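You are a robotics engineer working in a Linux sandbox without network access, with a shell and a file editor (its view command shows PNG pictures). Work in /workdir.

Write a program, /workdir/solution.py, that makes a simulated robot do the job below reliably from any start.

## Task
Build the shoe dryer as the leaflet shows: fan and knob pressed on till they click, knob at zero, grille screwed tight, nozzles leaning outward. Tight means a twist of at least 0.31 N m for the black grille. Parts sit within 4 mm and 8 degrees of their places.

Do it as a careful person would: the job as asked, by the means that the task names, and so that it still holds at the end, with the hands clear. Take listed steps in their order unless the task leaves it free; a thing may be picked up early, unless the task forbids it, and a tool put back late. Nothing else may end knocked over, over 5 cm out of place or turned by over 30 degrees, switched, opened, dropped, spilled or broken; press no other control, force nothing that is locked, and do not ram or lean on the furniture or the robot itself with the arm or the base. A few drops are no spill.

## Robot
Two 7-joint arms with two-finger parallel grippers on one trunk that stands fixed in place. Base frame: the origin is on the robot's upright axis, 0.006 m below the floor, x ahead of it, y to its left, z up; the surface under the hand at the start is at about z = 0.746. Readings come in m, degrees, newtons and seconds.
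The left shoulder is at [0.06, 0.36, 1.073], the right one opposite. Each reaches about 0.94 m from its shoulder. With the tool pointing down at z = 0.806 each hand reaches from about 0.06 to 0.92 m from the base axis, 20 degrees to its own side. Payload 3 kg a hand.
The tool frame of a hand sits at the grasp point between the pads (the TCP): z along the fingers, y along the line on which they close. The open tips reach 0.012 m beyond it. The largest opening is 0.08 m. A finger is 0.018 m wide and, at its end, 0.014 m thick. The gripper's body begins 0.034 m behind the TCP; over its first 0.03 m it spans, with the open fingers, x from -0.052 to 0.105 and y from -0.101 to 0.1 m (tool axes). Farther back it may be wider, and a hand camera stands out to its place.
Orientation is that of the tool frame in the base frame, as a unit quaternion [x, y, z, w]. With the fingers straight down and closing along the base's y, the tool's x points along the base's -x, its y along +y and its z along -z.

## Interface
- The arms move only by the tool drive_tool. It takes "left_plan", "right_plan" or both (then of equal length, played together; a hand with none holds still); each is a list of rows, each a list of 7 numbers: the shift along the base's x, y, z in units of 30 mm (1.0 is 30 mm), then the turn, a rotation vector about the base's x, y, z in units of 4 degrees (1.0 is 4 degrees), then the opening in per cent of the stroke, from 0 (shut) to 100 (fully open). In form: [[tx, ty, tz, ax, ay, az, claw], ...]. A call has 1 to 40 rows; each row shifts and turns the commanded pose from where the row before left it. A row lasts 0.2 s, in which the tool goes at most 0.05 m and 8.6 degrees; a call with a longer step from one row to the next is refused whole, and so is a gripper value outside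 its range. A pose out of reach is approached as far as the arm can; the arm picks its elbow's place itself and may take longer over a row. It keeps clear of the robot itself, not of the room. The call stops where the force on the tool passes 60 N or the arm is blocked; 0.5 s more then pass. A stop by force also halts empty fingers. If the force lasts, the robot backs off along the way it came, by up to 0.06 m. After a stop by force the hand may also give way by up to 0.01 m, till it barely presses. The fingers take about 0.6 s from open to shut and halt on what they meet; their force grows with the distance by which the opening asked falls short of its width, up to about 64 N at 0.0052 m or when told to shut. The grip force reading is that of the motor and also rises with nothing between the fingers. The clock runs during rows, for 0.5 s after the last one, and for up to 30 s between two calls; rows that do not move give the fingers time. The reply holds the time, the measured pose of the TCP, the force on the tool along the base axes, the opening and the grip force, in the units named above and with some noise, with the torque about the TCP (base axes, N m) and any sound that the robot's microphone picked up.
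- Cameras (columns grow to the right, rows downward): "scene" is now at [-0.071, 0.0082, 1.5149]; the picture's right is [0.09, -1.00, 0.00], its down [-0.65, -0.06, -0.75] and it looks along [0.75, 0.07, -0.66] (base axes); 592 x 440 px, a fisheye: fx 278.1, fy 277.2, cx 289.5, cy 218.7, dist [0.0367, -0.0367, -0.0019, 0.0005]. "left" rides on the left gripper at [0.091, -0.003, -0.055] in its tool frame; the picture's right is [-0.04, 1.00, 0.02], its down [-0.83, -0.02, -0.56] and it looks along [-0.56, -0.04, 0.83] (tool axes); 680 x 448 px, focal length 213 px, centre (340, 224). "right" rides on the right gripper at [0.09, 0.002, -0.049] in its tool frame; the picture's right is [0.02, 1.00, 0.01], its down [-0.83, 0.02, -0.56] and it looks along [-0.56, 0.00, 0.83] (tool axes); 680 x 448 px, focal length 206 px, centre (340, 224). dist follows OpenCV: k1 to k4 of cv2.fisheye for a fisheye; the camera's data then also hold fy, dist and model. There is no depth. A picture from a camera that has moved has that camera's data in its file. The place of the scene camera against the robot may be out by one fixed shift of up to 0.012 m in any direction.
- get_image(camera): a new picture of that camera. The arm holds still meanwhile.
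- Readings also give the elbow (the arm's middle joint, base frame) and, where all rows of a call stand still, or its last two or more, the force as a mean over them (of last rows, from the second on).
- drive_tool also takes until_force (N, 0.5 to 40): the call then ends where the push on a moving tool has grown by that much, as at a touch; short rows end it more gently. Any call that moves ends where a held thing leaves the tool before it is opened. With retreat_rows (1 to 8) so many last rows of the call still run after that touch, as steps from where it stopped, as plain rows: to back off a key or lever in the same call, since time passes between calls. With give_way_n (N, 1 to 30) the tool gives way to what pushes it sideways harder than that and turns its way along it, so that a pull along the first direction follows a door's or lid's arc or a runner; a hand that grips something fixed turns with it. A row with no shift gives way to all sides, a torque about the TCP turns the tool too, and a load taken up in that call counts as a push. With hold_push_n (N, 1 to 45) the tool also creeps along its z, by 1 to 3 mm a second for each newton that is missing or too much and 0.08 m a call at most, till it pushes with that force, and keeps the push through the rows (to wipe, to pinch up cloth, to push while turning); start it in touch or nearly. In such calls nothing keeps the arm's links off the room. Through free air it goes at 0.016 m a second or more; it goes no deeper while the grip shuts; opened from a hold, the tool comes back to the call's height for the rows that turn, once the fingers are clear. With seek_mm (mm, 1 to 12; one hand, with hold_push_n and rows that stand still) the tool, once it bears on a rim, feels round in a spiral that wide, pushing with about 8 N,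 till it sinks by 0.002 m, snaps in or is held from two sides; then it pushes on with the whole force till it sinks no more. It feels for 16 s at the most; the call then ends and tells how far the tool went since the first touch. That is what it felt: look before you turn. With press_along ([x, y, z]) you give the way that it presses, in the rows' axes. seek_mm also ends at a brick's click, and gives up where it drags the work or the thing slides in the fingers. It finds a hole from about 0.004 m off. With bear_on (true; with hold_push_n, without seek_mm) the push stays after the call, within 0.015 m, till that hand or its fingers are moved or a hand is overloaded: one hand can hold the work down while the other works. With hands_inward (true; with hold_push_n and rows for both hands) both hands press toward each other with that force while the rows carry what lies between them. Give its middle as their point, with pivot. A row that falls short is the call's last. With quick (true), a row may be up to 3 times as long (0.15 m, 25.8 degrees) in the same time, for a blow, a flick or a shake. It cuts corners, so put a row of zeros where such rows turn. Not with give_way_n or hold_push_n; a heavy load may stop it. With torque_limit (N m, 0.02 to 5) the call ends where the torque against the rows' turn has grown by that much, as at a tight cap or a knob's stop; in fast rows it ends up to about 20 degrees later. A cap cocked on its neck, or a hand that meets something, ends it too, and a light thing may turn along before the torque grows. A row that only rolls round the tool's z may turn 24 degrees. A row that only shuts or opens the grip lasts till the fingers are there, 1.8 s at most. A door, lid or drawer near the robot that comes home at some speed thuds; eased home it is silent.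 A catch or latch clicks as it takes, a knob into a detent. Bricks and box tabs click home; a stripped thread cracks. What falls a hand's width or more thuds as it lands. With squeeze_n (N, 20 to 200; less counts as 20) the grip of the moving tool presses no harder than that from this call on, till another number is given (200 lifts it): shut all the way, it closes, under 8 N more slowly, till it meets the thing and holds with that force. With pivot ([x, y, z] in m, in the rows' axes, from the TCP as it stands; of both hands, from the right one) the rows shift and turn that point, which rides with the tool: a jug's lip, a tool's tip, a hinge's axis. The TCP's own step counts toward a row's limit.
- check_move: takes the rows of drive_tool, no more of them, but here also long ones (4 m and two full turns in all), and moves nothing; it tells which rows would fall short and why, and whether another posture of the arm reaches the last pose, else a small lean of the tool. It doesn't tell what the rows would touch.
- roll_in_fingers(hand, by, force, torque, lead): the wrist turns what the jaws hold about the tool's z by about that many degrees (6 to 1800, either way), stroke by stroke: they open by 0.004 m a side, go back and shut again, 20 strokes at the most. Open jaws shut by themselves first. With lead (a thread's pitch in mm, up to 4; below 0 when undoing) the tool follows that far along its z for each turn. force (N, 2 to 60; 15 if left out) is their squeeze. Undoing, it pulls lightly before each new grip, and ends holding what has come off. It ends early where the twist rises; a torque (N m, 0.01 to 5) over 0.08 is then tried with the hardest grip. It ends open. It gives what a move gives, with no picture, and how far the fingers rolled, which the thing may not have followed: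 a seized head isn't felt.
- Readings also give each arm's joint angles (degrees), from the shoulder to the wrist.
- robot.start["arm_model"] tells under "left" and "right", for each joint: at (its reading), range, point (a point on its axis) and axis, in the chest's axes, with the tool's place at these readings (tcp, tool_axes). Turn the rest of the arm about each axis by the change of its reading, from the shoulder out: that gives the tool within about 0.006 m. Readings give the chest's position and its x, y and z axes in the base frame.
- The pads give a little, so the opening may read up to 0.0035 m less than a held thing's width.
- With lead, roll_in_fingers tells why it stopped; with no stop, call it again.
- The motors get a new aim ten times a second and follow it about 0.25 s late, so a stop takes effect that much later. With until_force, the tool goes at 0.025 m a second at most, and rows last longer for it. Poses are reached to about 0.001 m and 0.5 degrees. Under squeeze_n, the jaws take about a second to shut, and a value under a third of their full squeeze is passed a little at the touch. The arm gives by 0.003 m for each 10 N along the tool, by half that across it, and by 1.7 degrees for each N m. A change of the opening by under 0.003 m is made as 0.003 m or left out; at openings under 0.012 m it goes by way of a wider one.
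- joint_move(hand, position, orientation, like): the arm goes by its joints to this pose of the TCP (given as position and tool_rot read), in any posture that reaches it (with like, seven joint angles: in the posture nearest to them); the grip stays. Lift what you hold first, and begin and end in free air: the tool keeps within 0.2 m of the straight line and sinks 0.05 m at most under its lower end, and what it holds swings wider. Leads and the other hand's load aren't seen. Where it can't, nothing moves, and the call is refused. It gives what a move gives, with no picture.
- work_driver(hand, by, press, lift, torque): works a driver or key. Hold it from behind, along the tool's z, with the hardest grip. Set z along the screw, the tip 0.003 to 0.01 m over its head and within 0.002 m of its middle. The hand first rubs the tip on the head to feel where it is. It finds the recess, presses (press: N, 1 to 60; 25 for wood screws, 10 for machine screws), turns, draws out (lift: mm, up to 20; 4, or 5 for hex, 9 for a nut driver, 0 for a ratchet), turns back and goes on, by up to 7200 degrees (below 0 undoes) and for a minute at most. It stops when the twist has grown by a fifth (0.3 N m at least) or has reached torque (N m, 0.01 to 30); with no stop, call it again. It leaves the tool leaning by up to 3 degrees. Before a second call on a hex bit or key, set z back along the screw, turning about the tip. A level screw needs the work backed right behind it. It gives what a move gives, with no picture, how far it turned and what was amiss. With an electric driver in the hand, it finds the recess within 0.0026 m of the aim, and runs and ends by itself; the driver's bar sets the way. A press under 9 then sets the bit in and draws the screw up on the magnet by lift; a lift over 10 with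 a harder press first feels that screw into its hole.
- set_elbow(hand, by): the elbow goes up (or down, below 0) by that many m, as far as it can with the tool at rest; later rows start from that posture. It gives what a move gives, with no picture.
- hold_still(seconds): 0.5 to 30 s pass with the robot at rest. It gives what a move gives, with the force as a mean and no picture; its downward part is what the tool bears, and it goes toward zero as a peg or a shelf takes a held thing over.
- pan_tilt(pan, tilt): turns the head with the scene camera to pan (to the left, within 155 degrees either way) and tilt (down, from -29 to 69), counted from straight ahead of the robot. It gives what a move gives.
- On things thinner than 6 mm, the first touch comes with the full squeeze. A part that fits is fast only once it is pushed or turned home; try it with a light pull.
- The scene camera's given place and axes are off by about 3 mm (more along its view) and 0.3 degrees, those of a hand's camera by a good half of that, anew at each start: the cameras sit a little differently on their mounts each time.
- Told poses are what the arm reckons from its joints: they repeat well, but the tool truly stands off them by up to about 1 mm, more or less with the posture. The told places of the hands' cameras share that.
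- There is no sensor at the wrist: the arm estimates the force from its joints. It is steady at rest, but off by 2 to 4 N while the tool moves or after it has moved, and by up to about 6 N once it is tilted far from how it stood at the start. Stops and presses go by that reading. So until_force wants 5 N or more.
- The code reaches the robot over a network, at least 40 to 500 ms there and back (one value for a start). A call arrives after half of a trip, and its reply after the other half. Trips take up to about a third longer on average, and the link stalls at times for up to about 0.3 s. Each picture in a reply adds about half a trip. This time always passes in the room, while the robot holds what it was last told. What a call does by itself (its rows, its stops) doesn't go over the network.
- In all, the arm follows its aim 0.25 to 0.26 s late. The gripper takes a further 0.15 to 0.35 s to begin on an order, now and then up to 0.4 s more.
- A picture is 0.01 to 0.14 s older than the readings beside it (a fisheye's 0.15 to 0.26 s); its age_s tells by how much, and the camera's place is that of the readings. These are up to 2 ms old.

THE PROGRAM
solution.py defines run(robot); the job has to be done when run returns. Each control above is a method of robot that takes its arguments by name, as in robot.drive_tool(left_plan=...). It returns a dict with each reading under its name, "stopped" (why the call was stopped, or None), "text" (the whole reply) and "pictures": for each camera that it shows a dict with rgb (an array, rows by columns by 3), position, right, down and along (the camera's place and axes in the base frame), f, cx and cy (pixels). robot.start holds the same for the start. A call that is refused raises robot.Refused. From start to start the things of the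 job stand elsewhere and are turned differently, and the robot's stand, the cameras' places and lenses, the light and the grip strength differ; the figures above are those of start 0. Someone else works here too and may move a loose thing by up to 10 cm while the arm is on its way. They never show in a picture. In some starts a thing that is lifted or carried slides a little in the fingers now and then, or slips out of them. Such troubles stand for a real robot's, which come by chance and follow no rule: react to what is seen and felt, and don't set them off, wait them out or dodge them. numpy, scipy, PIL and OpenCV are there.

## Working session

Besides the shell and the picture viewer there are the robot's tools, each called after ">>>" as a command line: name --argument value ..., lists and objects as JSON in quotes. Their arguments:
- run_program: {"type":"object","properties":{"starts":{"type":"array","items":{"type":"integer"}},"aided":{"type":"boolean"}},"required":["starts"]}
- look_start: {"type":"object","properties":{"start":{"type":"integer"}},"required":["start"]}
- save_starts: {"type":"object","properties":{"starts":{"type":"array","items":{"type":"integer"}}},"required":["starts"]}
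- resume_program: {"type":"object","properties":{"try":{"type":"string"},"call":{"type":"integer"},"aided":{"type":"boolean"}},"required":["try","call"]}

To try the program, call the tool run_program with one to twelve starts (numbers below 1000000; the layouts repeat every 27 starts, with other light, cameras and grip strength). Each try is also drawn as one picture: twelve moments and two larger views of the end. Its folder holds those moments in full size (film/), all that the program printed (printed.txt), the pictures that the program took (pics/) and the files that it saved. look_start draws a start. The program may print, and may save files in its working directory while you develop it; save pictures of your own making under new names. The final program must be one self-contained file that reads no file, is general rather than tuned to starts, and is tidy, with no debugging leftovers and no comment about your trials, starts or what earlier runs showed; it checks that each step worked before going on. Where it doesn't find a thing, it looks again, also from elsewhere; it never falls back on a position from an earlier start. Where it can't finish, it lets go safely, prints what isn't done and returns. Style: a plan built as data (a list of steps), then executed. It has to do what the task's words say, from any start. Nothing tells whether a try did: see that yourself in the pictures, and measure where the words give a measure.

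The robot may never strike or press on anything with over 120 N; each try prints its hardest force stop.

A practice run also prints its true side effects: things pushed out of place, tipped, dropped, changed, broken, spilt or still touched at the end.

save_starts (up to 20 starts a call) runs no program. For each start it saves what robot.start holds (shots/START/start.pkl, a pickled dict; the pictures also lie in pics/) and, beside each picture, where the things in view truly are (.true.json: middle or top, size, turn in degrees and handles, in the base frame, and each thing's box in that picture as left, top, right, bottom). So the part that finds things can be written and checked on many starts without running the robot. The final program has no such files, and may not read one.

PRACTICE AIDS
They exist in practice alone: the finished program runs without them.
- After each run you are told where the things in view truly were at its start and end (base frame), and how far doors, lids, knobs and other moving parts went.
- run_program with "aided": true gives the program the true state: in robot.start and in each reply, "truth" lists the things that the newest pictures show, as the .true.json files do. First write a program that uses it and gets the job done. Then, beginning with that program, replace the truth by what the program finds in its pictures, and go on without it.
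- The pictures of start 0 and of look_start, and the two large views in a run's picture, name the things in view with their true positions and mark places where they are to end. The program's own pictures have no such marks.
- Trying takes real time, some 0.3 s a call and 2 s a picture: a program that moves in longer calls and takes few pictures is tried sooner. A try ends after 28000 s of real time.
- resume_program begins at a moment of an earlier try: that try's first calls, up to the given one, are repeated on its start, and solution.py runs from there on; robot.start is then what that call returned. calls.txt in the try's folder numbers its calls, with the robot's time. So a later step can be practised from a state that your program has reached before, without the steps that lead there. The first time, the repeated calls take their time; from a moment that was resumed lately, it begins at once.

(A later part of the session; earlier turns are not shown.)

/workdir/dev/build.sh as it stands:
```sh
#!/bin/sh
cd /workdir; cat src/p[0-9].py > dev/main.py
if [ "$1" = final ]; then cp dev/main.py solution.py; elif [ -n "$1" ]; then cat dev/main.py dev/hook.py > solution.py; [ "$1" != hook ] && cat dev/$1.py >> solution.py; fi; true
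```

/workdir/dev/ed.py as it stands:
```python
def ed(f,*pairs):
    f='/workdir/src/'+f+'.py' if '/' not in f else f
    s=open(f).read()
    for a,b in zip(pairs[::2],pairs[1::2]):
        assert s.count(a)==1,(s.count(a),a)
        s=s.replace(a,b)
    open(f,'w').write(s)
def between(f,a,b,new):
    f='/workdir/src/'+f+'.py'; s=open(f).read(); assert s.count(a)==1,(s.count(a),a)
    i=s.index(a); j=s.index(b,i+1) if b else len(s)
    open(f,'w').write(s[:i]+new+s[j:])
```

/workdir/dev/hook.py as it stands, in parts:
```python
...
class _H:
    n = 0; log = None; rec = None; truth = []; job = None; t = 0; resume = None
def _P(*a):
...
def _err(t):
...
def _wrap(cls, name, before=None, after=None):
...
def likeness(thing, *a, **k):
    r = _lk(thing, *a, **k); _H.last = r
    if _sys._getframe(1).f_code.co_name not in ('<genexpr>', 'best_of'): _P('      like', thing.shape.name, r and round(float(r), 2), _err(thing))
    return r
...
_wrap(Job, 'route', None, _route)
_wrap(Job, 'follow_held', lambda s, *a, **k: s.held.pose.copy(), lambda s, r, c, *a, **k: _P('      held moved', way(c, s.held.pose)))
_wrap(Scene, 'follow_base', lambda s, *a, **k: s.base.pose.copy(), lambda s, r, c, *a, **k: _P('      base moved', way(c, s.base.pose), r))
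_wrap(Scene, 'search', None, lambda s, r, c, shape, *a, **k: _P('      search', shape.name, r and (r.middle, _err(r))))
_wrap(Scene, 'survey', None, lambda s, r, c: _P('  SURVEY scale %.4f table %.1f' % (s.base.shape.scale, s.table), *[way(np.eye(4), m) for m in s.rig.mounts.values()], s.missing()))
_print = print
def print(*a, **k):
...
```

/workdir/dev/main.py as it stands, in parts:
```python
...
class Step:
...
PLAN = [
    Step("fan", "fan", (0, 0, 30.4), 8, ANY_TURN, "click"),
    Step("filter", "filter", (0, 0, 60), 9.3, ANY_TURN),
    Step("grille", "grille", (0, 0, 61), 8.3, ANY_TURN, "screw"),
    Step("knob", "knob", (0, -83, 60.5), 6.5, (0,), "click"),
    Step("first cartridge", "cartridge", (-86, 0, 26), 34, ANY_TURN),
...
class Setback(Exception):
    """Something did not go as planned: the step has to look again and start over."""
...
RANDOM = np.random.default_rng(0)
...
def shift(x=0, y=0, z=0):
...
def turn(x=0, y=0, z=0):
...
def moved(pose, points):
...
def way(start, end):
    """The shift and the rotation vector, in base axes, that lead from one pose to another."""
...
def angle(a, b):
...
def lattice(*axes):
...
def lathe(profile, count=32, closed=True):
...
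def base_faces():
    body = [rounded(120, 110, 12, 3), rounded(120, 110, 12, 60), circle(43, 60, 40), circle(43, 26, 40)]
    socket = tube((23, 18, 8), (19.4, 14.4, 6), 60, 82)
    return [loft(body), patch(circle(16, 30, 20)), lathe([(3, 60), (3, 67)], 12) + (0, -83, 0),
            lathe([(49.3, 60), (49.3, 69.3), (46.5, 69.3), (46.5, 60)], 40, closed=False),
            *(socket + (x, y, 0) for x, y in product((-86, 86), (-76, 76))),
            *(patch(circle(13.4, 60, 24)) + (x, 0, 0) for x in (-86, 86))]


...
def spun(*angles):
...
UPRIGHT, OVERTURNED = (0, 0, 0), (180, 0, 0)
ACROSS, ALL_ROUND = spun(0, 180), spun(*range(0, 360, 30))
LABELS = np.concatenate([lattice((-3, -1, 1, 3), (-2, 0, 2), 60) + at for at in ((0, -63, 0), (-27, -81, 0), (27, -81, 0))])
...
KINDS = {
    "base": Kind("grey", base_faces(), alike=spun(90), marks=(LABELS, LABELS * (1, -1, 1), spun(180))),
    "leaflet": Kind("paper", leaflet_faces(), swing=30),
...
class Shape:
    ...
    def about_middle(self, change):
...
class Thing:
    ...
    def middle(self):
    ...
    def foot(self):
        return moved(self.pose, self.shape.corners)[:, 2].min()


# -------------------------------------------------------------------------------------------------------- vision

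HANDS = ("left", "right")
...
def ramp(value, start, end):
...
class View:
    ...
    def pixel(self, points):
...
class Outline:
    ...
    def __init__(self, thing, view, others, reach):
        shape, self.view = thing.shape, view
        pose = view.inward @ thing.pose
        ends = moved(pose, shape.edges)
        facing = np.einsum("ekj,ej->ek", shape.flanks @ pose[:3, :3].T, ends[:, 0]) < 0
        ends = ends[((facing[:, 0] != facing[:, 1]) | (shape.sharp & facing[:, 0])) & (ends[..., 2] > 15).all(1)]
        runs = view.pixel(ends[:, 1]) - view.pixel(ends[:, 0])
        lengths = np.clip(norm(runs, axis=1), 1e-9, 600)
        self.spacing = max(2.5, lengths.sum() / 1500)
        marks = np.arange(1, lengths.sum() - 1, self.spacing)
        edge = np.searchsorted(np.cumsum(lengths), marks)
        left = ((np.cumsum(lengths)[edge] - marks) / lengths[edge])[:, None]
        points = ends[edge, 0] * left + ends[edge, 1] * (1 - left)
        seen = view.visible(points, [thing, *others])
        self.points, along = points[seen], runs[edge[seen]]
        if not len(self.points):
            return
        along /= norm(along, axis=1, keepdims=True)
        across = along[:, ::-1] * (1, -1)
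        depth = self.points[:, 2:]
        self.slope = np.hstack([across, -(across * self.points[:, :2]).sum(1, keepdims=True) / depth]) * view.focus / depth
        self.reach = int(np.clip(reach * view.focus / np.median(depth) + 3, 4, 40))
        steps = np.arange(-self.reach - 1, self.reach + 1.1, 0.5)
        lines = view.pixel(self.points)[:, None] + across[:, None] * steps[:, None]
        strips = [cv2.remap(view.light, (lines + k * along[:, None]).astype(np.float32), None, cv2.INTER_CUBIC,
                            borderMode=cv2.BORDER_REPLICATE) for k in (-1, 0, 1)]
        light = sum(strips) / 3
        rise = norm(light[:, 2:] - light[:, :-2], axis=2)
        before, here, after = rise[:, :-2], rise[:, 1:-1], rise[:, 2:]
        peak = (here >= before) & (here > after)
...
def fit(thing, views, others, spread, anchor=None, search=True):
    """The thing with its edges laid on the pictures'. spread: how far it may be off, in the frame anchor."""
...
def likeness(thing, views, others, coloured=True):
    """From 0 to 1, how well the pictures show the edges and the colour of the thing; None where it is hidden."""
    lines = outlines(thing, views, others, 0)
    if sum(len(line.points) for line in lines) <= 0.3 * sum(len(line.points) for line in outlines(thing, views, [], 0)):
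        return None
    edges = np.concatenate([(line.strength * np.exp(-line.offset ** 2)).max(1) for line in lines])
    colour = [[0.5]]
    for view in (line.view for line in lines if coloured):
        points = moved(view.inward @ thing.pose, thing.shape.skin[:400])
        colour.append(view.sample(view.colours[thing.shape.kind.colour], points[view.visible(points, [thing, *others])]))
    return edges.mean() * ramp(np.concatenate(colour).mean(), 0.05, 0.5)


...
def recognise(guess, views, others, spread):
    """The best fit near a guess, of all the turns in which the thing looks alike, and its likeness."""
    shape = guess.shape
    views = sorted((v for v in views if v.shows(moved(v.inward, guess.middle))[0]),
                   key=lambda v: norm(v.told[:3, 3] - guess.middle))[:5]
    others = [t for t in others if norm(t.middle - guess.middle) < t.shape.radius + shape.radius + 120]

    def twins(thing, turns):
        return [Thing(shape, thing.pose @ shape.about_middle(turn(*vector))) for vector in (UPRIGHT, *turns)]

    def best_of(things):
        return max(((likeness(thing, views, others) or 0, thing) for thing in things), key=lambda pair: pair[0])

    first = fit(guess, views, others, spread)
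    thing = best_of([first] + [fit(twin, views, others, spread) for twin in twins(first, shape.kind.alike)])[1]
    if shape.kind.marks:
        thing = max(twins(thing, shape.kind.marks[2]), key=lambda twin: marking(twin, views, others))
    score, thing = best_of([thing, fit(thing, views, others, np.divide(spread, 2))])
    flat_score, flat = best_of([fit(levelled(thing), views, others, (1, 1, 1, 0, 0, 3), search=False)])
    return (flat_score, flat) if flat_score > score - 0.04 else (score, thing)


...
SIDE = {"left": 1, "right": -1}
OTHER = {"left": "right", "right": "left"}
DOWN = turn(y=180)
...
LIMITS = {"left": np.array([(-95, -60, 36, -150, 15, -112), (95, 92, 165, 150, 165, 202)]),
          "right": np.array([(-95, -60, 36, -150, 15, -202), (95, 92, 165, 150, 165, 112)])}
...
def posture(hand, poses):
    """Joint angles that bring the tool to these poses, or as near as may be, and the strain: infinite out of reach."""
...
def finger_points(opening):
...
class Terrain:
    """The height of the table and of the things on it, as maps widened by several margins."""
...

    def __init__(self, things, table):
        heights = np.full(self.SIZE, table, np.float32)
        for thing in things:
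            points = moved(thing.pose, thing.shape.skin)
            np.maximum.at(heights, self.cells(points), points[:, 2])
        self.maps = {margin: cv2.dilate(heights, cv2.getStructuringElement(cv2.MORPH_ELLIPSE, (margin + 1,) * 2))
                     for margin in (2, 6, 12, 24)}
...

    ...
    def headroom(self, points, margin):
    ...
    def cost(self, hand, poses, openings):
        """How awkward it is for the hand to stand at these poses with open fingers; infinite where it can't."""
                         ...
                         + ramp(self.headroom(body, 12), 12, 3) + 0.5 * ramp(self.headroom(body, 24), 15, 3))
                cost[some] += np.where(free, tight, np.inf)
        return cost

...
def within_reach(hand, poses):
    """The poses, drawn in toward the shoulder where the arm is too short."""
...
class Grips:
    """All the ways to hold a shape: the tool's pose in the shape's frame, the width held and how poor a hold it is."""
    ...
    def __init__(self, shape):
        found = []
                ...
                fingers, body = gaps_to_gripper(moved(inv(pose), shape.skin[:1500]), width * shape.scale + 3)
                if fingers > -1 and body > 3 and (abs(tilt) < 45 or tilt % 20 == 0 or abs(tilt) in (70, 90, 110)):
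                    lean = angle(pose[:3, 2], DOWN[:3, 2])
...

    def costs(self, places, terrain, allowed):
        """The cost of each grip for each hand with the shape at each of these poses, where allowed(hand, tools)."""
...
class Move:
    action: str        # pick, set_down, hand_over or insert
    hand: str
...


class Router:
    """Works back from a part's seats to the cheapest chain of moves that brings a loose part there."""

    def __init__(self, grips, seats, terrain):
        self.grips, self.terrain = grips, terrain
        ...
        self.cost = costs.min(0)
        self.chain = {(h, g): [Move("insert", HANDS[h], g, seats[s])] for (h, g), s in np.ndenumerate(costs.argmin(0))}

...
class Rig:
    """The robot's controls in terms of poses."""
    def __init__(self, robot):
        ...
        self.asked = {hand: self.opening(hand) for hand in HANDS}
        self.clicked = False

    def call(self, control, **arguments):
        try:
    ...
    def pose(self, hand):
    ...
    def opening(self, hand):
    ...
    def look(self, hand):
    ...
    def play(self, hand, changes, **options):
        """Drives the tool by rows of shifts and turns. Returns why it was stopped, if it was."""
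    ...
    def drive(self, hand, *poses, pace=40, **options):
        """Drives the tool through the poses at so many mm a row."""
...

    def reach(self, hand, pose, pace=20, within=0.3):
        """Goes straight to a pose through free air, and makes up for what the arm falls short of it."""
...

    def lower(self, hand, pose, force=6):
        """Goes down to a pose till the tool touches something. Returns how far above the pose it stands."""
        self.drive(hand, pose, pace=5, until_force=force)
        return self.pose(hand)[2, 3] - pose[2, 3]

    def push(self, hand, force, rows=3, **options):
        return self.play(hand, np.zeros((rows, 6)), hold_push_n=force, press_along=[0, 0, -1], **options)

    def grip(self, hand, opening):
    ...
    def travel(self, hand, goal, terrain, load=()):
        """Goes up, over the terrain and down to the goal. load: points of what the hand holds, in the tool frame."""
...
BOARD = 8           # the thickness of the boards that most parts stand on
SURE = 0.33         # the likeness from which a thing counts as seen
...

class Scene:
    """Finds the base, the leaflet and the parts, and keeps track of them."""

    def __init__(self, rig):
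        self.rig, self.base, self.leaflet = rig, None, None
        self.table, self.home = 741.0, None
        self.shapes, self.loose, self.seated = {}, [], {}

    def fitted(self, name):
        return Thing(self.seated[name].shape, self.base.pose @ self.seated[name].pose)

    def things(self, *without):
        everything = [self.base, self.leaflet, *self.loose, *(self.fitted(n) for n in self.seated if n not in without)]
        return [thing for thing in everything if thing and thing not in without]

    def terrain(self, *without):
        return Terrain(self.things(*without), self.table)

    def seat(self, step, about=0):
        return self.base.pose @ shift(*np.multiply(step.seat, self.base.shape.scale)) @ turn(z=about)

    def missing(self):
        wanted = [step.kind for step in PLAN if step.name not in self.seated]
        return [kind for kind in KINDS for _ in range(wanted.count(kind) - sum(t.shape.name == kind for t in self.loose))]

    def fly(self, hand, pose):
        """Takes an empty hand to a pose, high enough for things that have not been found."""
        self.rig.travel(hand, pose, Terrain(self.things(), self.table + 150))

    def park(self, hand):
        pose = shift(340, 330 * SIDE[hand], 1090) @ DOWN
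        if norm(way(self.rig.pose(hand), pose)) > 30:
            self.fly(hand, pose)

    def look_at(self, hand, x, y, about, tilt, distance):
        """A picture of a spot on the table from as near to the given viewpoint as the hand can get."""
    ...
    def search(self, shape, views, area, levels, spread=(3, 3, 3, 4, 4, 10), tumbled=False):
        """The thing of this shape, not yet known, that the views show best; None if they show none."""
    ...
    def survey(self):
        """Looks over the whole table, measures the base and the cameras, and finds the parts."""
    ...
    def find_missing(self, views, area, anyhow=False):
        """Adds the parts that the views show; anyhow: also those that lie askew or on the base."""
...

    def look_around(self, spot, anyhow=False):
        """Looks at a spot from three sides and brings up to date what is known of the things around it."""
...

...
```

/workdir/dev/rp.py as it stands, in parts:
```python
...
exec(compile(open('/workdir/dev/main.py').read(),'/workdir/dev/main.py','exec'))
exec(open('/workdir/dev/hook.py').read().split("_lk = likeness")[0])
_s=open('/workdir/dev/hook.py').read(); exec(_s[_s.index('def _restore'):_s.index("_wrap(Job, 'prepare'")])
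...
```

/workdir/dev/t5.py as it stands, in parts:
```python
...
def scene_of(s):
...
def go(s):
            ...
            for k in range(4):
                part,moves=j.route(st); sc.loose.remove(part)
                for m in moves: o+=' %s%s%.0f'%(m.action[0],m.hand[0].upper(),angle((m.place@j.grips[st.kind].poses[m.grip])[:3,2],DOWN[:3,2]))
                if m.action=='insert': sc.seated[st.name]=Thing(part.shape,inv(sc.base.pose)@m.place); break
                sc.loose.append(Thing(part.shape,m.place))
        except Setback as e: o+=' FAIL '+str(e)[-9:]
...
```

```bash
cd /workdir/dev && cat > t6.py <<'EOF'
from t5 import *
def go(s):
    j=scene_of(s); sc=j.scene; o=f'{s} {sc.home[:2].round()}:'; sc.loose=[]
    for st in PLAN:
        sh=sc.shapes[st.kind]; g=j.grips[st.kind]=j.grips.get(st.kind) or Grips(sh)
        r=Router(g,sc.seat(st,st.turns[::1+2*(len(st.turns)>2)]),sc.terrain()); o+=' '+st.kind[:3]
        for h in (0,1):
            k=r.cost[h].argmin(); o+='%s%s'%(':/'[h],'%.0f'%angle(g.poses[k][:3,2],DOWN[:3,2]) if r.cost[h,k]<np.inf else '-')
        sc.seated[st.name]=Thing(sh,inv(sc.base.pose)@sc.seat(st,st.turns[0]))
    return o
if __name__=='__main__':
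    from multiprocessing import Pool
    for r in Pool(2).imap(go,range(27)): print(r,flush=True)
EOF
python t6.py
```

```text
0 [605. 126.]: fan:0/0 fil:0/0 gri:0/0 kno:0/0 car:0/0 car:0/0 lon:0/0 lon:0/20 noz:0/30 noz:0/0 sho:0/0 sho:0/0 noz:0/0 noz:0/0
1 [712.  96.]: fan:0/0 fil:0/0 gri:0/0 kno:0/0 car:0/- car:0/0 lon:0/60 lon:0/10 noz:10/0 noz:0/70 sho:0/10 sho:0/0 noz:0/0 noz:0/10
2 [743.  20.]: fan:0/0 fil:0/0 gri:0/0 kno:0/0 car:0/10 car:0/0 lon:10/40 lon:20/0 noz:60/0 noz:-/60 sho:0/0 sho:0/0 noz:0/0 noz:0/10
3 [670. 129.]: fan:0/0 fil:0/0 gri:0/0 kno:0/0 car:0/- car:0/0 lon:0/40 lon:0/0 noz:0/0 noz:0/60 sho:0/0 sho:0/0 noz:0/0 noz:0/10
4 [749. -88.]: fan:10/0 fil:10/0 gri:10/0 kno:0/0 car:0/0 car:-/0 lon:30/20 lon:60/0 noz:70/0 noz:-/40 sho:0/0 sho:0/0 noz:0/0 noz:0/0
5 [736.  21.]: fan:0/0 fil:0/0 gri:0/0 kno:0/0 car:0/10 car:10/0 lon:0/30 lon:30/10 noz:40/70 noz:0/70 sho:0/0 sho:0/0 noz:0/0 noz:0/0
6 [735. 123.]: fan:0/10 fil:0/10 gri:0/10 kno:0/0 car:0/- car:0/0 lon:0/- lon:10/20 noz:20/20 noz:0/- sho:0/20 sho:0/0 noz:0/0 noz:0/20
7 [720. 126.]: fan:0/10 fil:0/10 gri:0/10 kno:0/0 car:0/- car:0/0 lon:0/- lon:0/20 noz:10/20 noz:0/- sho:0/10 sho:0/0 noz:0/0 noz:0/20
8 [688.   2.]: fan:0/0 fil:0/0 gri:0/0 kno:0/0 car:0/0 car:0/0 lon:0/10 lon:10/0 noz:30/0 noz:0/30 sho:0/0 sho:0/0 noz:0/0 noz:0/0
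9 [632. 213.]: fan:0/10 fil:0/10 gri:0/10 kno:0/0 car:0/0 car:0/- lon:0/10 lon:0/- noz:0/- noz:0/10 sho:0/0 sho:0/10 noz:0/20 noz:0/0
10 [702.  73.]: fan:0/0 fil:0/0 gri:0/0 kno:0/0 car:0/10 car:0/0 lon:0/30 lon:10/0 noz:20/0 noz:0/60 sho:0/0 sho:0/0 noz:0/0 noz:0/0
11 [634.   4.]: fan:0/0 fil:0/0 gri:0/0 kno:0/0 car:0/0 car:0/0 lon:0/0 lon:0/0 noz:0/0 noz:0/10 sho:0/0 sho:0/0 noz:0/0 noz:0/0
12 [631.  68.]: fan:0/0 fil:0/0 gri:0/0 kno:0/0 car:0/0 car:0/0 lon:0/10 lon:0/0 noz:0/0 noz:0/20 sho:0/0 sho:0/0 noz:0/0 noz:0/0
13 [635.  95.]: fan:0/0 fil:0/0 gri:0/0 kno:0/0 car:0/0 car:0/0 lon:0/0 lon:0/0 noz:0/0 noz:0/0 sho:0/- sho:0/0 noz:0/0 noz:0/30
14 [660. 110.]: fan:0/0 fil:0/0 gri:0/0 kno:0/0 car:0/10 car:0/0 lon:0/30 lon:0/0 noz:0/0 noz:0/60 sho:0/0 sho:0/0 noz:0/0 noz:0/0
15 [675.  61.]: fan:0/0 fil:0/0 gri:0/0 kno:0/0 car:0/0 car:0/0 lon:0/20 lon:0/0 noz:10/0 noz:0/40 sho:0/0 sho:0/0 noz:0/0 noz:0/0
16 [674. 245.]: fan:0/20 fil:0/20 gri:0/20 kno:0/10 car:0/- car:0/10 lon:0/- lon:0/30 noz:0/60 noz:0/- sho:0/30 sho:0/0 noz:0/0 noz:0/40
17 [700.  27.]: fan:0/0 fil:0/0 gri:0/0 kno:0/0 car:0/0 car:0/0 lon:0/20 lon:10/0 noz:30/0 noz:0/40 sho:0/0 sho:0/0 noz:0/0 noz:0/0
18 [617. 132.]: fan:0/0 fil:0/0 gri:0/0 kno:0/0 car:0/0 car:0/10 lon:0/0 lon:0/20 noz:0/30 noz:0/0 sho:0/0 sho:0/0 noz:0/0 noz:0/0
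19 [681. 140.]: fan:0/10 fil:0/0 gri:0/0 kno:0/0 car:0/- car:0/0 lon:0/60 lon:0/10 noz:0/10 noz:0/70 sho:0/0 sho:0/0 noz:0/0 noz:0/10
20 [705.  91.]: fan:0/0 fil:0/0 gri:0/0 kno:0/0 car:0/- car:0/0 lon:0/40 lon:10/10 noz:20/10 noz:0/70 sho:0/0 sho:0/0 noz:0/0 noz:0/10
21 [648.  20.]: fan:0/0 fil:0/0 gri:0/0 kno:0/0 car:0/0 car:0/0 lon:0/10 lon:0/0 noz:0/0 noz:0/20 sho:0/0 sho:0/0 noz:0/0 noz:0/0
22 [726.  34.]: fan:0/0 fil:0/0 gri:0/0 kno:0/0 car:0/0 car:0/0 lon:0/30 lon:20/10 noz:40/- noz:0/70 sho:0/0 sho:0/0 noz:0/0 noz:0/0
23 [659. 297.]: fan:0/- fil:0/30 gri:0/30 kno:0/10 car:0/- car:0/- lon:0/- lon:0/40 noz:0/70 noz:0/- sho:0/60 sho:0/0 noz:0/0 noz:0/60
24 [665. 306.]: fan:0/- fil:0/- gri:0/40 kno:0/20 car:0/- car:0/- lon:0/- lon:0/60 noz:0/70 noz:0/- sho:0/60 sho:0/0 noz:0/0 noz:0/70
25 [646. 284.]: fan:0/- fil:0/- gri:0/30 kno:0/10 car:0/- car:0/10 lon:0/- lon:0/30 noz:0/60 noz:0/- sho:0/40 sho:0/0 noz:0/0 noz:0/40
26 [687.  -1.]: fan:0/0 fil:0/0 gri:0/0 kno:0/0 car:0/0 car:0/0 lon:0/20 lon:10/0 noz:30/0 noz:0/30 sho:0/0 sho:0/0 noz:0/0 noz:0/0
```

```bash
cd /workdir/dev && python - <<'EOF'
from ed import *
ed('p1','Step("fan", "fan", (0, 0, 30.4), 8,','Step("fan", "fan", (0, 0, 30.4), 10.7,','(0, -83, 60.5), 6.5,','(0, -83, 60.5), 8.7,',
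'''marks=(LABELS, LABELS * (1, -1, 1), spun(180))),''','''marks=(LABELS, LABELS * (1, -1, 1), spun(180)),
                 holds=tuple(((x, y, 74), 36, 8, ACROSS, 0) for x, y in product((-86, 86), (-76, 76)))),''',
'lathe([(3, 60), (3, 67)], 12)','lathe([(3, 60), (3, 68.5)], 12)',
'''        return moved(self.pose, self.shape.corners)[:, 2].min()''','''        return moved(self.pose, self.shape.corners)[:, 2].min()

    @property
    def top(self):
        return moved(self.pose, self.shape.corners)[:, 2].max()''')
ed('p2','''        self.reach = int(np.clip(reach * view.focus / np.median(depth) + 3, 4, 40))''','''        self.zoom = view.focus / np.median(depth)
        self.reach = int(np.clip(reach * self.zoom + 3, 4, 40))''',
'''        self.spacing = max(2.5, lengths.sum() / 1500)
        marks = np.arange(1, lengths.sum() - 1, self.spacing)''','''        marks = np.arange(1, lengths.sum() - 1, max(2.5, lengths.sum() / 1500))''',
'''np.exp(-line.offset ** 2)).max(1)''','''np.exp(-line.offset ** 2 / max(1, line.zoom))).max(1)''',
'''    return (flat_score, flat) if flat_score > score - 0.04 else (score, thing)''','''    tipped = norm(way(thing.pose, flat.pose)[3:5]) > 3.5 and score > flat_score + 0.04
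    return (score, thing) if tipped else (max(score, flat_score), flat)''')
ed('p3','''    def __init__(self, things, table):
        heights = np.full(self.SIZE, table, np.float32)
        for thing in things:
            points = moved(thing.pose, thing.shape.skin)
''','''    def __init__(self, things, table, bumps=()):
        heights = np.full(self.SIZE, table, np.float32)
        for points in [*(moved(thing.pose, thing.shape.skin) for thing in things), *bumps]:
''',
'(abs(tilt) < 45 or tilt % 20 == 0 or abs(tilt) in (70, 90, 110))','(abs(tilt) < 120 or tilt % 20 == 0)',
'''    def __init__(self, grips, seats, terrain):''','''    def __init__(self, grips, action, seats, terrain):''','Move("insert", HANDS[h]','Move(action, HANDS[h]',
'# pick, set_down, hand_over or insert','# pick, set_down, hand_over, insert or draw',
'''                cost[some] += np.where(free, tight, np.inf)''','''                cost[some] += np.where(free, tight + 3 * abs(poses[some, 2, 1]), np.inf)''')
ed('p4','''        self.clicked = False

''','''        self.idle = {hand: np.zeros(3) for hand in HANDS}
        self.clicked = False

''','pace=20, within=0.3','pace=20, within=0.8',
'''        self.drive(hand, pose, pace=5, until_force=force)
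''','''        self.idle[hand] = self.force(hand)
        self.drive(hand, pose, pace=5, until_force=force)
''',
'''        return self.play(hand, np.zeros((rows, 6)), hold_push_n=force, press_along=[0, 0, -1], **options)
''','''        force = float(force + self.idle[hand][2])
        return self.play(hand, np.zeros((rows, 6)), hold_push_n=force, press_along=[0, 0, -1], **options)

    def bear(self, hand, force):
        """Goes from a touch to a push of so many newtons straight down, or back to a touch."""
        for _ in range(6):
            excess = self.force(hand) - self.idle[hand] - (0, 0, force)
            if norm(excess) < 3 or (not force and excess[2] < 2):
                return
            self.play(hand, [np.append(np.clip(excess * (0.08, 0.08, 0.26), -5, 12), (0, 0, 0))])
''')
between('p4','class Scene:','    def missing(','''class Scene:
    """Finds the base, the leaflet and the parts, and keeps track of them."""

    def __init__(self, rig):
        self.rig, self.base, self.leaflet = rig, None, None
        self.table, self.home = 741.0, None
        self.shapes, self.loose, self.seated = {}, [], {}
        self.bumps = []  # where the fingers have met something that was not seen

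    def things(self, *without):
        return [t for t in (self.base, self.leaflet, *self.loose, *self.seated.values()) if t and t not in without]

    def terrain(self, *without, level=None):
        return Terrain(self.things(*without), level or self.table, self.bumps)

    def seat(self, step, about=0):
        return self.base.pose @ shift(*np.multiply(step.seat, self.base.shape.scale)) @ turn(z=about)

    def front(self):
        """The frame under the base whose x is that axis of the base which leads away from the robot."""
        return max(self.base.pose @ turn(z=(0, 90, 180, 270)), key=lambda pose: pose[0, 0])

    def free_places(self, shape, rests, aside):
        """Poses in which the shape rests on the bare table in front of the base, about so far to either side."""
        spots = lattice((-210, -240, -270), range(-150, 151, 30), 0)
        cost = abs(abs(spots[:, 1]) - aside) + 3 * np.maximum(abs(spots[:, 1]) + spots[:, 0] + 120, 0)
        spots = moved(self.front(), spots) * (1, 1, 0)
        taken = np.concatenate([moved(t.pose, t.shape.skin[:500]) for t in self.things()] + self.bumps) * (1, 1, 0)
        cost += 600 * ramp(cKDTree(taken).query(spots)[0], 140, 30) ** 2 + 0.2 * abs(spots[:, 1])
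        turned = (turn(z=np.arange(0, 360, 30))[:, None] @ turn(*np.transpose(rests))).reshape(-1, 4, 4) @ shift(*-shape.middle)
        turned = shift(z=self.table - moved(turned, shape.corners)[..., 2].min(1)) @ turned
        return (shift(*spots[np.argsort(cost)[:2]].T)[:, None] @ turned).reshape(-1, 4, 4)

''')
ed('p4','Terrain(self.things(), self.table + 150)','self.terrain(level=self.table + 150)','shift(340, 330 * SIDE[hand], 1090)','shift(340, 310 * SIDE[hand], 1090)')
between('p4','    def look_around(',None,'''    def look_around(self, spot, step=None, anyhow=False):
        """Looks at a spot from three sides and brings up to date what is known of the things around it."""
        x, y = spot[:2]
        hand = "left" if y > 0 else "right"
        first = RANDOM.uniform(-105, -65)
        views = [self.look_at(hand, x, y, (first + about) * SIDE[hand], 12, 280) for about in (0, 75, 150)]
        for thing in self.things(self.leaflet):
            if norm(thing.middle[:2] - (x, y)) < 200 and not self.follow(thing, views):
                self.lose(thing, views)
        if step and step.name not in self.seated and step.kind in self.missing():
            self.find_seated(step, views)
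        self.find_missing(views, ((x - 250, x + 250), (y - 250, y + 250)), anyhow)

    def lose(self, thing, views):
        """Forgets a part that is gone. The base is looked for nearby."""
        if thing is self.base:
            (x, y, _), seated = thing.middle, self.seated
            self.base, self.seated = None, {}
            found = self.search(thing.shape, views, ((x - 200, x + 200), (y - 200, y + 200)), [thing.foot], (8, 8, 1, 0, 0, 8))
            self.base, self.seated = thing, seated
            self.put(thing, (found or thing).pose)
        elif thing.shape.name not in ("fan", "filter", "grille") or "grille" not in self.seated:
            self.loose = [t for t in self.loose if t is not thing]
            self.seated = {name: t for name, t in self.seated.items() if t is not thing}

    def find_seated(self, step, views):
        """Takes the step's part as seated if the views show it in its seat."""
        guess = Thing(self.shapes[step.kind], self.seat(step, step.turns[0]))
        score, thing = recognise(guess, views, self.things(), (1, 1, 3, 1, 1, 5))
        if score > SURE and norm(thing.middle[:2] - guess.middle[:2]) < 4:
            self.seated[step.name] = thing

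    def put(self, thing, pose):
        for seated in self.seated.values() if thing is self.base else ():
            seated.pose = pose @ inv(thing.pose) @ seated.pose
        thing.pose = pose

    def follow(self, thing, views, held=()):
        """Corrects the pose of a thing by a little. False where the views don't show it there."""
        others, anchor = [*self.things(thing), *held], None
        if thing is self.base:
            spread = (3, 3, 0.3, 0.01, 0.01, 2)
        elif thing in self.loose:
            spread = (2.5, 2.5, 0.6, 0.3, 0.3, 4)
        else:
            spread, anchor = (0.4, 0.4, 2, 0.6, 0.6, 2), thing.pose @ shift(z=thing.shape.middle[2] * (1 - thing.pose[2, 2]))
        again = fit(thing, views, others, spread, anchor)
        score = likeness(again, views, others, coloured=thing in self.loose)
        if score is not None and score > 0.55 * SURE:
            self.put(thing, again.pose)
        return score is None or score > 0.55 * SURE


# ------------------------------------------------------------------------------------------------------- the job

class Job:
    """Carries out the steps of the plan."""

    def __init__(self, robot):
        self.rig = Rig(robot)
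        self.scene = Scene(self.rig)
        self.grips, self.done = {}, set()
        self.holder = None   # the hand that holds a part
        self.held = None     # that part, with its pose in the tool frame
        self.concern = None  # the spot to look at after a setback
        self.aside = []      # parts that have been put out of the way

    def run(self):
        setbacks = dict.fromkeys(PLAN, 0)
        for step in iter(self.next_step, None):
            try:
                self.prepare(step, setbacks[step])
                if step is self.next_step():
                    self.carry_out(step)
            except Setback as setback:
                print(f"{step.name}: {setback}")
                setbacks[step] += 1
                if setbacks[step] > 3:
                    return

    def next_step(self):
        self.done &= set(self.scene.seated)
        return next((step for step in PLAN if step.name not in self.done), None)

    def withdraw(self):
        for action in (self.let_go, *(lambda hand=hand: self.scene.park(hand) for hand in HANDS)):
            try:
                action()
            except Setback as setback:
                print(f"withdrawing: {setback}")

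    def prepare(self, step, setbacks):
        """Frees the hands and makes sure that the step's part is known."""
        scene, concern = self.scene, self.concern
        self.let_go()
        if not scene.shapes:
            scene.survey()
        if concern is not None:
            scene.look_around(concern, step, anyhow=setbacks > 0)
        self.concern = None
        for ahead, aside in ((0, 0), (0, -300), (0, 300), (-200, -200), (-200, 200), (150, -450), (0, 500)):
            if step.name in scene.seated or step.kind not in scene.missing():
                break
            scene.look_around(scene.home + (ahead, aside, 0), step, anyhow=True)

    def carry_out(self, step):
        for _ in range(8):
            if step.name not in self.scene.seated:
                part, moves = self.route(step)
                for move in moves:
                    getattr(self, move.action)(step, move, part)
        if step.name not in self.scene.seated:
            raise Setback("the part was set down too often")
        getattr(self, step.finish)(step, self.scene.seated[step.name])
        self.done.add(step.name)
        self.concern, self.rig.clicked = None, False

    # Choosing the moves

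    def grips_of(self, shape):
        if shape.name not in self.grips:
            self.grips[shape.name] = Grips(shape)
        return self.grips[shape.name]

    def pick_costs(self, parts, *without):
        terrains = (self.scene.terrain(part, *without, level=min(part.foot, self.scene.table + BOARD)) for part in parts)
        return np.concatenate([self.grips_of(p.shape).costs([p.pose], t, from_above) for p, t in zip(parts, terrains)])

    def route(self, step):
        """The thing to take next for this step and the moves to make with it."""
        scene, shape = self.scene, self.scene.shapes[step.kind]
        parts = [thing for thing in scene.loose if thing.shape is shape]
        if not parts:
            raise Setback("the part is not to be seen")
        seats = scene.seat(step, step.turns)
        if shape.kind.reversible:
            seats = np.concatenate([seats, seats @ shape.about_middle(turn(*OVERTURNED))])
        router = Router(self.grips_of(shape), "insert", seats, scene.terrain())
        if router.cost.min() > 3 and scene.base.middle[0] > 710:
            return self.way_aside(scene.base) or self.make_room(parts)
        turns = Rotation.random(400, random_state=RANDOM).as_rotvec(degrees=True)
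        in_air = shift(450, np.clip(scene.home[1] / 2, -50, 120), scene.table + 210) @ turn(*turns.T) @ shift(*-shape.middle)
        on_table = scene.free_places(shape, shape.kind.rests[:3], 0)
        return router.route(parts, self.pick_costs(parts), on_table, in_air) or self.make_room(parts)

    def make_room(self, parts):
        """The neighbour that is most in the way of these parts, and the moves that put it aside."""
        def nearness(thing):
            points = moved(thing.pose, thing.shape.skin[:500])
            return min((norm((points - part.middle)[:, :2], axis=1) - 0.5 * (points - part.middle)[:, 2]).min() for part in parts)

        neighbours = [t for t in (*self.scene.loose, self.scene.base) if t not in parts + self.aside and nearness(t) < 90]
        for thing in sorted(neighbours, key=lambda t: min(self.pick_costs(parts, t).min(), 20) + nearness(t) / 50):
            found = self.way_aside(thing)
            if found:
                self.aside.append(thing)
                return found
        self.concern, self.aside, self.scene.bumps = parts[0].middle, [], []
        raise Setback("no hand can bring the part to its seat")

    def way_aside(self, thing):
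        scene, grips, picks = self.scene, self.grips_of(thing.shape), self.pick_costs([thing])[0]
        if thing is scene.base:
            place = shift(*-45 * scene.front()[:3, 0]) @ thing.pose
            blocked = Terrain(scene.loose, scene.table).headroom(moved(place, thing.shape.skin), 2) < 0
            total = np.where(blocked, np.inf, picks + grips.askew)
            h, g = np.unravel_index(total.argmin(), total.shape)
            moves = [Move("draw", HANDS[h], g, place)]
        else:
            router = Router(grips, "set_down", scene.free_places(thing.shape, thing.shape.kind.rests[:3], 150), scene.terrain())
            total = picks + router.cost
            h, g = np.unravel_index(total.argmin(), total.shape)
            moves = [Move("pick", HANDS[h], g, thing.pose), *router.chain[h, g]]
        return (thing, moves) if total.min() < np.inf else None

    def best_grip(self, part):
        """The hand and the grip with which to work on a part where it is."""
        grips = self.grips_of(part.shape)
        total = self.pick_costs([part])[0] + grips.askew + grips.poorness
        if total.min() == np.inf:
            raise Setback("no hand gets at the part")
        h, g = np.unravel_index(total.argmin(), total.shape)
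        return HANDS[h], g

    # Keeping an eye on things

    @property
    def carried(self):
        return Thing(self.held.shape, self.rig.pose(self.holder) @ self.held.pose)

    def check_hold(self):
        self.concern = self.carried.middle
        if self.rig.opening(self.holder) < 5:
            self.holder = self.held = None
            raise Setback("the part has left the fingers")

    def follow_held(self, view):
        """Measures how the part sits in the fingers."""
        self.check_hold()
        part, tool, others = self.carried, self.rig.pose(self.holder), self.scene.things()
        steady, slid = (fit(part, [view], others, spread, tool)
                        for spread in ((0.3, 0.7, 0.2, 0.3, 0.1, 0.7), (3, 0.7, 4, 1, 6, 1.5)))
        scores = [likeness(thing, [view], others, coloured=False) or SURE for thing in (steady, slid)]
        spots = [view.pixel(moved(view.inward @ thing.pose, part.shape.core)) for thing in (steady, slid)]
        if max(scores) < 0.5 * SURE:
            raise Setback("the part does not sit in the fingers as it should")
        has_slid = scores[1] > scores[0] + 0.06 and np.percentile(norm(spots[1] - spots[0], axis=1), 80) > 3
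        self.held.pose = inv(tool) @ (slid if has_slid else steady).pose

    def watch(self, hand, *things):
        """Takes a picture and follows the held part and these things in it."""
        view = self.rig.look(hand)
        if self.held:
            self.follow_held(view)
        for thing in things:
            self.concern = thing.middle
            if not self.scene.follow(thing, [view], [self.carried] if self.held else []):
                raise Setback(f"the {thing.shape.name} is not where it was")
        return view

    # Handling a part

    def approach(self, hand, part, grip, opening):
        """Brings the open fingers down to a grip on the part. Returns by how much they have stopped short."""
        rig, scene = self.rig, self.scene
        watched = [scene.base] * (part in scene.seated.values()) + [part]
        self.concern = part.middle
        scene.park(OTHER[hand])
        rig.asked[hand] = opening
        rise = max(part.top - (part.pose @ grip)[2, 3], 0)
        rig.travel(hand, shift(z=rise + 35) @ part.pose @ grip, scene.terrain())
        self.watch(hand, *watched)
        rig.reach(hand, within_reach(hand, shift(z=rise + 18) @ part.pose @ grip))
        for _ in range(2):
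            short = rig.lower(hand, part.pose @ grip)
            if short < 2:
                break
        self.watch(hand, *watched)
        return short

    def close_on(self, hand, width):
        self.rig.grip(hand, 0)
        if not -5 < self.rig.opening(hand) - width < 3:
            self.rig.grip(hand, width + Grips.SLACK)
            raise Setback("the fingers did not close on the part")

    def take_hold(self, hand, part, g):
        rig, grips = self.rig, self.grips_of(part.shape)
        short = self.approach(hand, part, grips.poses[g], grips.openings[g])
        if short > 4:
            tips = moved(rig.pose(hand), finger_points(rig.opening(hand)))
            self.scene.bumps.append(tips[tips[:, 2] < tips[:, 2].min() + 3])
            raise Setback("the fingers met something on the way down")
        rig.reach(hand, shift(z=short + 0.5 if short > 1.5 else 0) @ part.pose @ grips.poses[g], pace=5, within=1)
        self.close_on(hand, grips.widths[g])

    def lift_off(self, hand, part):
        """Opens the fingers and lifts them off the part."""
        rig = self.rig
        rig.bear(hand, 0)
        rig.grip(hand, rig.opening(hand) + Grips.SLACK + 1)
        rig.drive(hand, within_reach(hand, shift(z=part.top + 35 - rig.pose(hand)[2, 3]) @ rig.pose(hand)), pace=12)

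    def release(self):
        """Leaves the held part where it is, and returns it."""
        self.rig.bear(self.holder, 0)
        hand, part = self.holder, self.held
        part.pose = self.carried.pose
        self.holder = self.held = None
        self.lift_off(hand, part)
        return part

    def carry(self, place):
        """Takes the held part to a pose in free air."""
        try:
            self.rig.travel(self.holder, place @ inv(self.held.pose), self.scene.terrain(),
                            [moved(self.held.pose, self.held.shape.skin[:400])])
        finally:
            self.check_hold()

    def let_go(self):
        """Puts a part that is still held down on the table, in the way that takes the least tipping."""
        if not self.held:
            return
        self.check_hold()
        hand, shape = self.holder, self.held.shape
        places = self.scene.free_places(shape, shape.kind.rests[:3], 0)
        tools = places @ inv(self.held.pose)
        cost = self.scene.terrain().cost(hand, shift(z=3) @ tools, np.full(len(tools), self.rig.opening(hand) + Grips.SLACK))
        place = places[np.argmin(np.minimum(cost, 50) + 5 * tools[:, 2, 2])]
        self.carry(shift(z=30) @ place)
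        self.rig.lower(hand, shift(z=-10) @ place @ inv(self.held.pose))
        self.scene.loose.append(self.release())

    # The moves

    def pick(self, step, move, part):
        rig, hand = self.rig, move.hand
        self.take_hold(hand, part, move.grip)
        self.scene.loose.remove(part)
        self.holder, self.held, part.pose = hand, part, inv(rig.pose(hand)) @ part.pose
        self.watch(hand)
        rig.drive(hand, shift(z=16) @ rig.pose(hand), pace=6)
        self.watch(hand)

    def draw(self, step, move, base):
        """Slides the base over the table."""
        rig, hand = self.rig, move.hand
        self.take_hold(hand, base, move.grip)
        start = rig.pose(hand)
        rig.drive(hand, move.place @ inv(base.pose) @ start, pace=5, until_force=25)
        self.scene.put(base, shift(*(rig.pose(hand) - start)[:2, 3]) @ base.pose)
        self.lift_off(hand, base)
        self.scene.look_around(base.middle)

    def set_down(self, step, move, part):
        rig, hand = self.rig, move.hand
        self.carry(shift(z=25) @ move.place)
        self.watch(hand)
        tool = move.place @ inv(self.held.pose)
        rig.reach(hand, shift(z=14) @ tool)
        rig.lower(hand, shift(z=-8) @ tool)
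        self.scene.loose.append(self.release())
        part.pose = shift(z=part.foot - self.scene.table if part.foot > self.scene.table + 4 else 0) @ move.place
        self.watch(hand, part)

    def hand_over(self, step, move, part):
        rig, giver, taker, grips = self.rig, self.holder, move.hand, self.grips_of(part.shape)
        grip = grips.poses[move.grip]
        self.scene.park(taker)
        self.carry(shift(y=120 * SIDE[giver]) @ move.place)
        self.watch(giver)
        rig.asked[taker] = grips.openings[move.grip] + 6
        rig.travel(taker, move.place @ grip @ shift(z=-50), self.scene.terrain())
        rig.reach(giver, move.place @ inv(self.held.pose))
        for back in (-25, 0):
            self.check_hold()
            seen = fit(self.carried, [rig.look(taker)], [], (1.5, 1.5, 1.5, 1, 1, 1))
            rig.reach(taker, seen.pose @ grip @ shift(z=back), pace=8)
        self.close_on(taker, grips.widths[move.grip])
        self.holder, part.pose = taker, inv(rig.pose(taker)) @ seen.pose
        rig.grip(giver, rig.opening(giver) + 16)
        rig.drive(giver, rig.pose(giver) @ shift(z=-55), pace=12)
        for hand in (giver, taker):
            rig.drive(hand, shift(y=80 * SIDE[hand]) @ rig.pose(hand))
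        self.scene.park(giver)
        self.watch(taker)

    def insert(self, step, move, part):
        """Lowers the part into its seat, feeling for the seat where it comes down on the rim."""
        rig, scene, hand = self.rig, self.scene, move.hand
        carriers = [scene.base] + ([scene.seated[step.onto]] if step.onto else [])
        local, depth = inv(carriers[-1].pose) @ move.place, step.depth * part.shape.scale
        entered = max(0.62 * depth, depth - 4)
        self.carry(shift(z=depth + 22) @ move.place)
        rig.clicked = False
        for attempt in range(5):
            self.watch(hand, *carriers)
            tool = carriers[-1].pose @ local @ inv(self.held.pose)
            rig.reach(hand, shift(z=depth + 5) @ tool, pace=10)
            if attempt:
                height = rig.lower(hand, shift(z=-7) @ tool) - 7
                if height > min(entered, 6):
                    rig.push(hand, 8, seek_mm=4)
                    rig.bear(hand, 0)
                self.check_hold()
                if -5 < (rig.pose(hand) - tool)[2, 3] < entered:
                    break
                rig.drive(hand, shift(z=depth + 5 - (rig.pose(hand) - tool)[2, 3]) @ rig.pose(hand), pace=5, until_force=8)
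        else:
            raise Setback("the part does not go in")
        scene.seated[step.name] = self.release()
        part.pose = carriers[-1].pose @ local
        self.watch(hand, scene.base, part)

    # Finishing a step

    def rest(self, step, part):
        """Makes sure that the part is right down in its seat."""
        for force in (12, 20, 28):
            if part.foot - self.scene.seat(step)[2, 3] < 2.2:
                return
            hand, g = self.best_grip(part)
            self.take_hold(hand, part, g)
            self.rig.bear(hand, force)
            self.lift_off(hand, part)
            self.watch(hand, self.scene.base, part)
        raise Setback("the part does not go right down")

    def click(self, step, part):
        """Presses on the part with shut fingers till it clicks."""
        rig, grips = self.rig, self.grips_of(part.shape)
        if rig.clicked:
            return
        hand, g = self.best_grip(part)
        tips = moved(grips.poses[g], finger_points(0.0))
        lowest = tips[tips[:, 2] < tips[:, 2].min() + 1].mean(0)
        self.approach(hand, part, shift(*2 * part.shape.middle - lowest - (0, 0, 1)) @ grips.poses[g], 0)
        for force in (15, 30, 42, 52):
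            if not rig.clicked:
                rig.bear(hand, force)
        self.lift_off(hand, part)
        if not rig.clicked:
            raise Setback("there was no click")

    def screw(self, step, part):
        """Turns the part clockwise, as far as the wrist goes with each grip, till it is tight."""
        rig, grips = self.rig, self.grips_of(part.shape)
        straight = np.flatnonzero(grips.askew < 0.01)
        for _ in range(7):
            ways = [(LIMITS[hand][1, 5] - joints[5], hand, g) for hand in HANDS for g in straight
                    for joints, strain in [posture(hand, part.pose @ grips.poses[g])] if strain < np.inf]
            if not ways:
                raise Setback("no hand gets at the part")
            room, hand, g = max(ways, key=lambda w: w[0] + 200 * np.sign(SIDE[w[1]] * (part.middle[1] + 20)))
            self.take_hold(hand, part, g)
            start = rig.pose(hand)
            rig.push(hand, 20)
            rows = np.tile((0, 0, 0, 0, 0, -1.6), (int(min(room, 240) / 1.6), 1))
            stopped = rig.play(hand, rows, hold_push_n=20, torque_limit=0.55)
            part.pose = rig.pose(hand) @ inv(start) @ part.pose
            self.lift_off(hand, part)
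            if stopped:
                return
        raise Setback("the thread does not take")


def run(robot):
    job = Job(robot)
    job.run()
    job.withdraw()
    left = [step.name for step in PLAN if step.name not in job.done]
    print("Not done: " + ", ".join(left) if left else "The shoe dryer is built.")
''')
ed('/workdir/dev/hook.py','''_wrap(Scene, 'follow_base', lambda s, *a, **k: s.base.pose.copy(), lambda s, r, c, *a, **k: _P('      base moved', way(c, s.base.pose), r))''',
'''_wrap(Scene, 'follow', lambda s, t, *a, **k: t.pose.copy(), lambda s, r, c, t, *a, **k: _P('      follow', t.shape.name, _H.last and round(float(_H.last), 2), way(c, t.pose), _err(t), '' if r else 'LOST'))''',
'''_P('      held moved', way(c, s.held.pose))''','''_P('      held', s.held.shape.name, _H.prev and round(float(_H.prev), 2), _H.last and round(float(_H.last), 2), way(c, s.held.pose), _err(s.carried))''',
'''_H.last = r
    if _sys._getframe(1).f_code.co_name not in ('<genexpr>', 'best_of'): _P('      like', thing.shape.name, r and round(float(r), 2), _err(thing))''','''_H.prev, _H.last = _H.last, r''',
'resume = None','resume = None; last = None',
'''_print = print''','''_wrap(Rig, 'lower', None, lambda s, r, c, *a, **k: _P('      short %.1f' % r))
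_print = print''')
ed('/workdir/dev/t5.py','''part,moves=j.route(st); sc.loose.remove(part)''','''part,moves=j.route(st)
                if part.shape.name!=st.kind: o+=' <'+part.shape.name[:4]+'>\'''','j.grips[st.kind]','j.grips[part.shape.name]',
'''                if m.action=='insert': sc.seated[st.name]=Thing(part.shape,inv(sc.base.pose)@m.place); break
                sc.loose.append(Thing(part.shape,m.place))''','''                sc.put(part,m.place)
                if m.action=='insert': sc.seated[st.name]=part; sc.loose.remove(part); break
            else: o+=' FAIL loop\'''','range(4)','range(8)',
'''r' \\| \\w+ p.\\d i.0\'''','''r' \\| \\w+ p.[12]?0 i.[12]?0\'''')
EOF
./build.sh; time python t5.py $(seq 0 26)
```

```text
0 [605. 126.]: | car <long> pR0 sR0 pR0 iR0 10s
1 [712.  96.]: | kno <nozz> pL0 sL0 pL0 iL0 | lon pL40 iL40 | noz FAIL  its seat 12s
2 [743.  20.]: | kno <nozz> pL0 sL0 pL0 iL0 | car <long> pR0 sR0 pR0 iR0 | noz <base> dL0 pL10 iL10 | noz FAIL  its seat | noz FAIL  its seat 18s
3 [670. 129.]: | noz <base> dL70 FAIL  its seat 8s
4 [749. -88.]: | kno <nozz> pL0 sL0 pL20 iL20 | car pR30 hL39 sL0 pR0 iR0 | noz <base> dR0 FAIL  its seat | noz FAIL  its seat | noz FAIL  its seat 20s
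5 [736.  21.]: | kno pL30 sL30 pL0 iL0 | car <long> pR10 sR10 pR40 sR40 pR0 iR0 | lon pR30 sR30 pR10 iR10 | noz <base> dL0 pL30 iL30 | sho pR40 iR40 | sho pR30 hL25 iL0 23s
6 [735. 123.]: | noz FAIL  its seat | noz FAIL  its seat 8s
7 [720. 126.]: | car pR0 sR0 pL0 iL0 | car <shor> pR0 sR0 <long> pR10 sR10 FAIL  its seat | lon pR30 iR30 16s
8 [688.   2.]: | gri pL30 iL30 | car pR20 sR70 pL0 iL0 | noz pL30 iL30 | sho pR30 iR30 9s
9 [632. 213.]: | sho pR40 iR50 | noz pL11 hR95 iR0 6s
10 [702.  73.]: 5s
11 [634.   4.]: | kno pL30 sL30 pR0 iR0 | car pR50 sR50 pR0 iR0 12s
12 [631.  68.]: | sho pR20 hL86 iL0 8s
13 [635.  95.]: | sho pR10 sR10 pL10 iL10 | sho pR20 hL44 iL0 10s
14 [660. 110.]: | car <long> pR0 sR0 pR0 iR0 | noz pL9 hR91 iR0 12s
15 [675.  61.]: | kno <nozz> pL0 sL0 pL0 iL0 8s
16 [674. 245.]: | gri <base> dR0 pL20 iL20 | kno pL20 sL20 pR0 iR0 8s
17 [700.  27.]: | car pR60 sR60 pR0 iR0 | noz pL30 iL30 | sho pR20 sR70 pR0 iR0 11s
18 [617. 132.]: | sho FAIL  its seat 8s
19 [681. 140.]: | kno pL30 sL30 pR0 iR0 7s
20 [705.  91.]: | gri pR40 iR40 | car <long> pR0 sR0 pR40 sR40 pR0 iR0 11s
21 [648.  20.]: | kno pL30 sL30 pR0 iR0 | lon pR20 sR70 pR0 iR0 | noz pL40 iL40 10s
22 [726.  34.]: | kno <nozz> pL0 sL0 pL0 iL0 | lon pR30 iR30 | lon pR30 iR30 | noz <base> dL0 pR0 iR0 | sho pR30 sR30 pL0 iL0 12s
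23 [659. 297.]: | kno <nozz> pL0 sL0 pL0 iL0 | car <shor> pR0 sR0 FAIL  its seat | lon FAIL  its seat | lon FAIL  its seat 27s
24 [665. 306.]: | car pR30 sR30 pL10 iL10 | lon <base> dL0 pL0 hR69 iR30 | noz FAIL  its seat | noz FAIL  its seat 20s
25 [646. 284.]: | kno pL30 sL30 pR10 iR10 | car <shor> pL0 sL0 <shor> pR20 sR20 pL30 sL30 pR10 iR10 | lon pL40 iL40 | lon pR20 hL51 iL0 21s
26 [687.  -1.]: | noz pL30 iL30 5s
real	2m50.365s
user	5m21.148s
sys	0m1.401s
```

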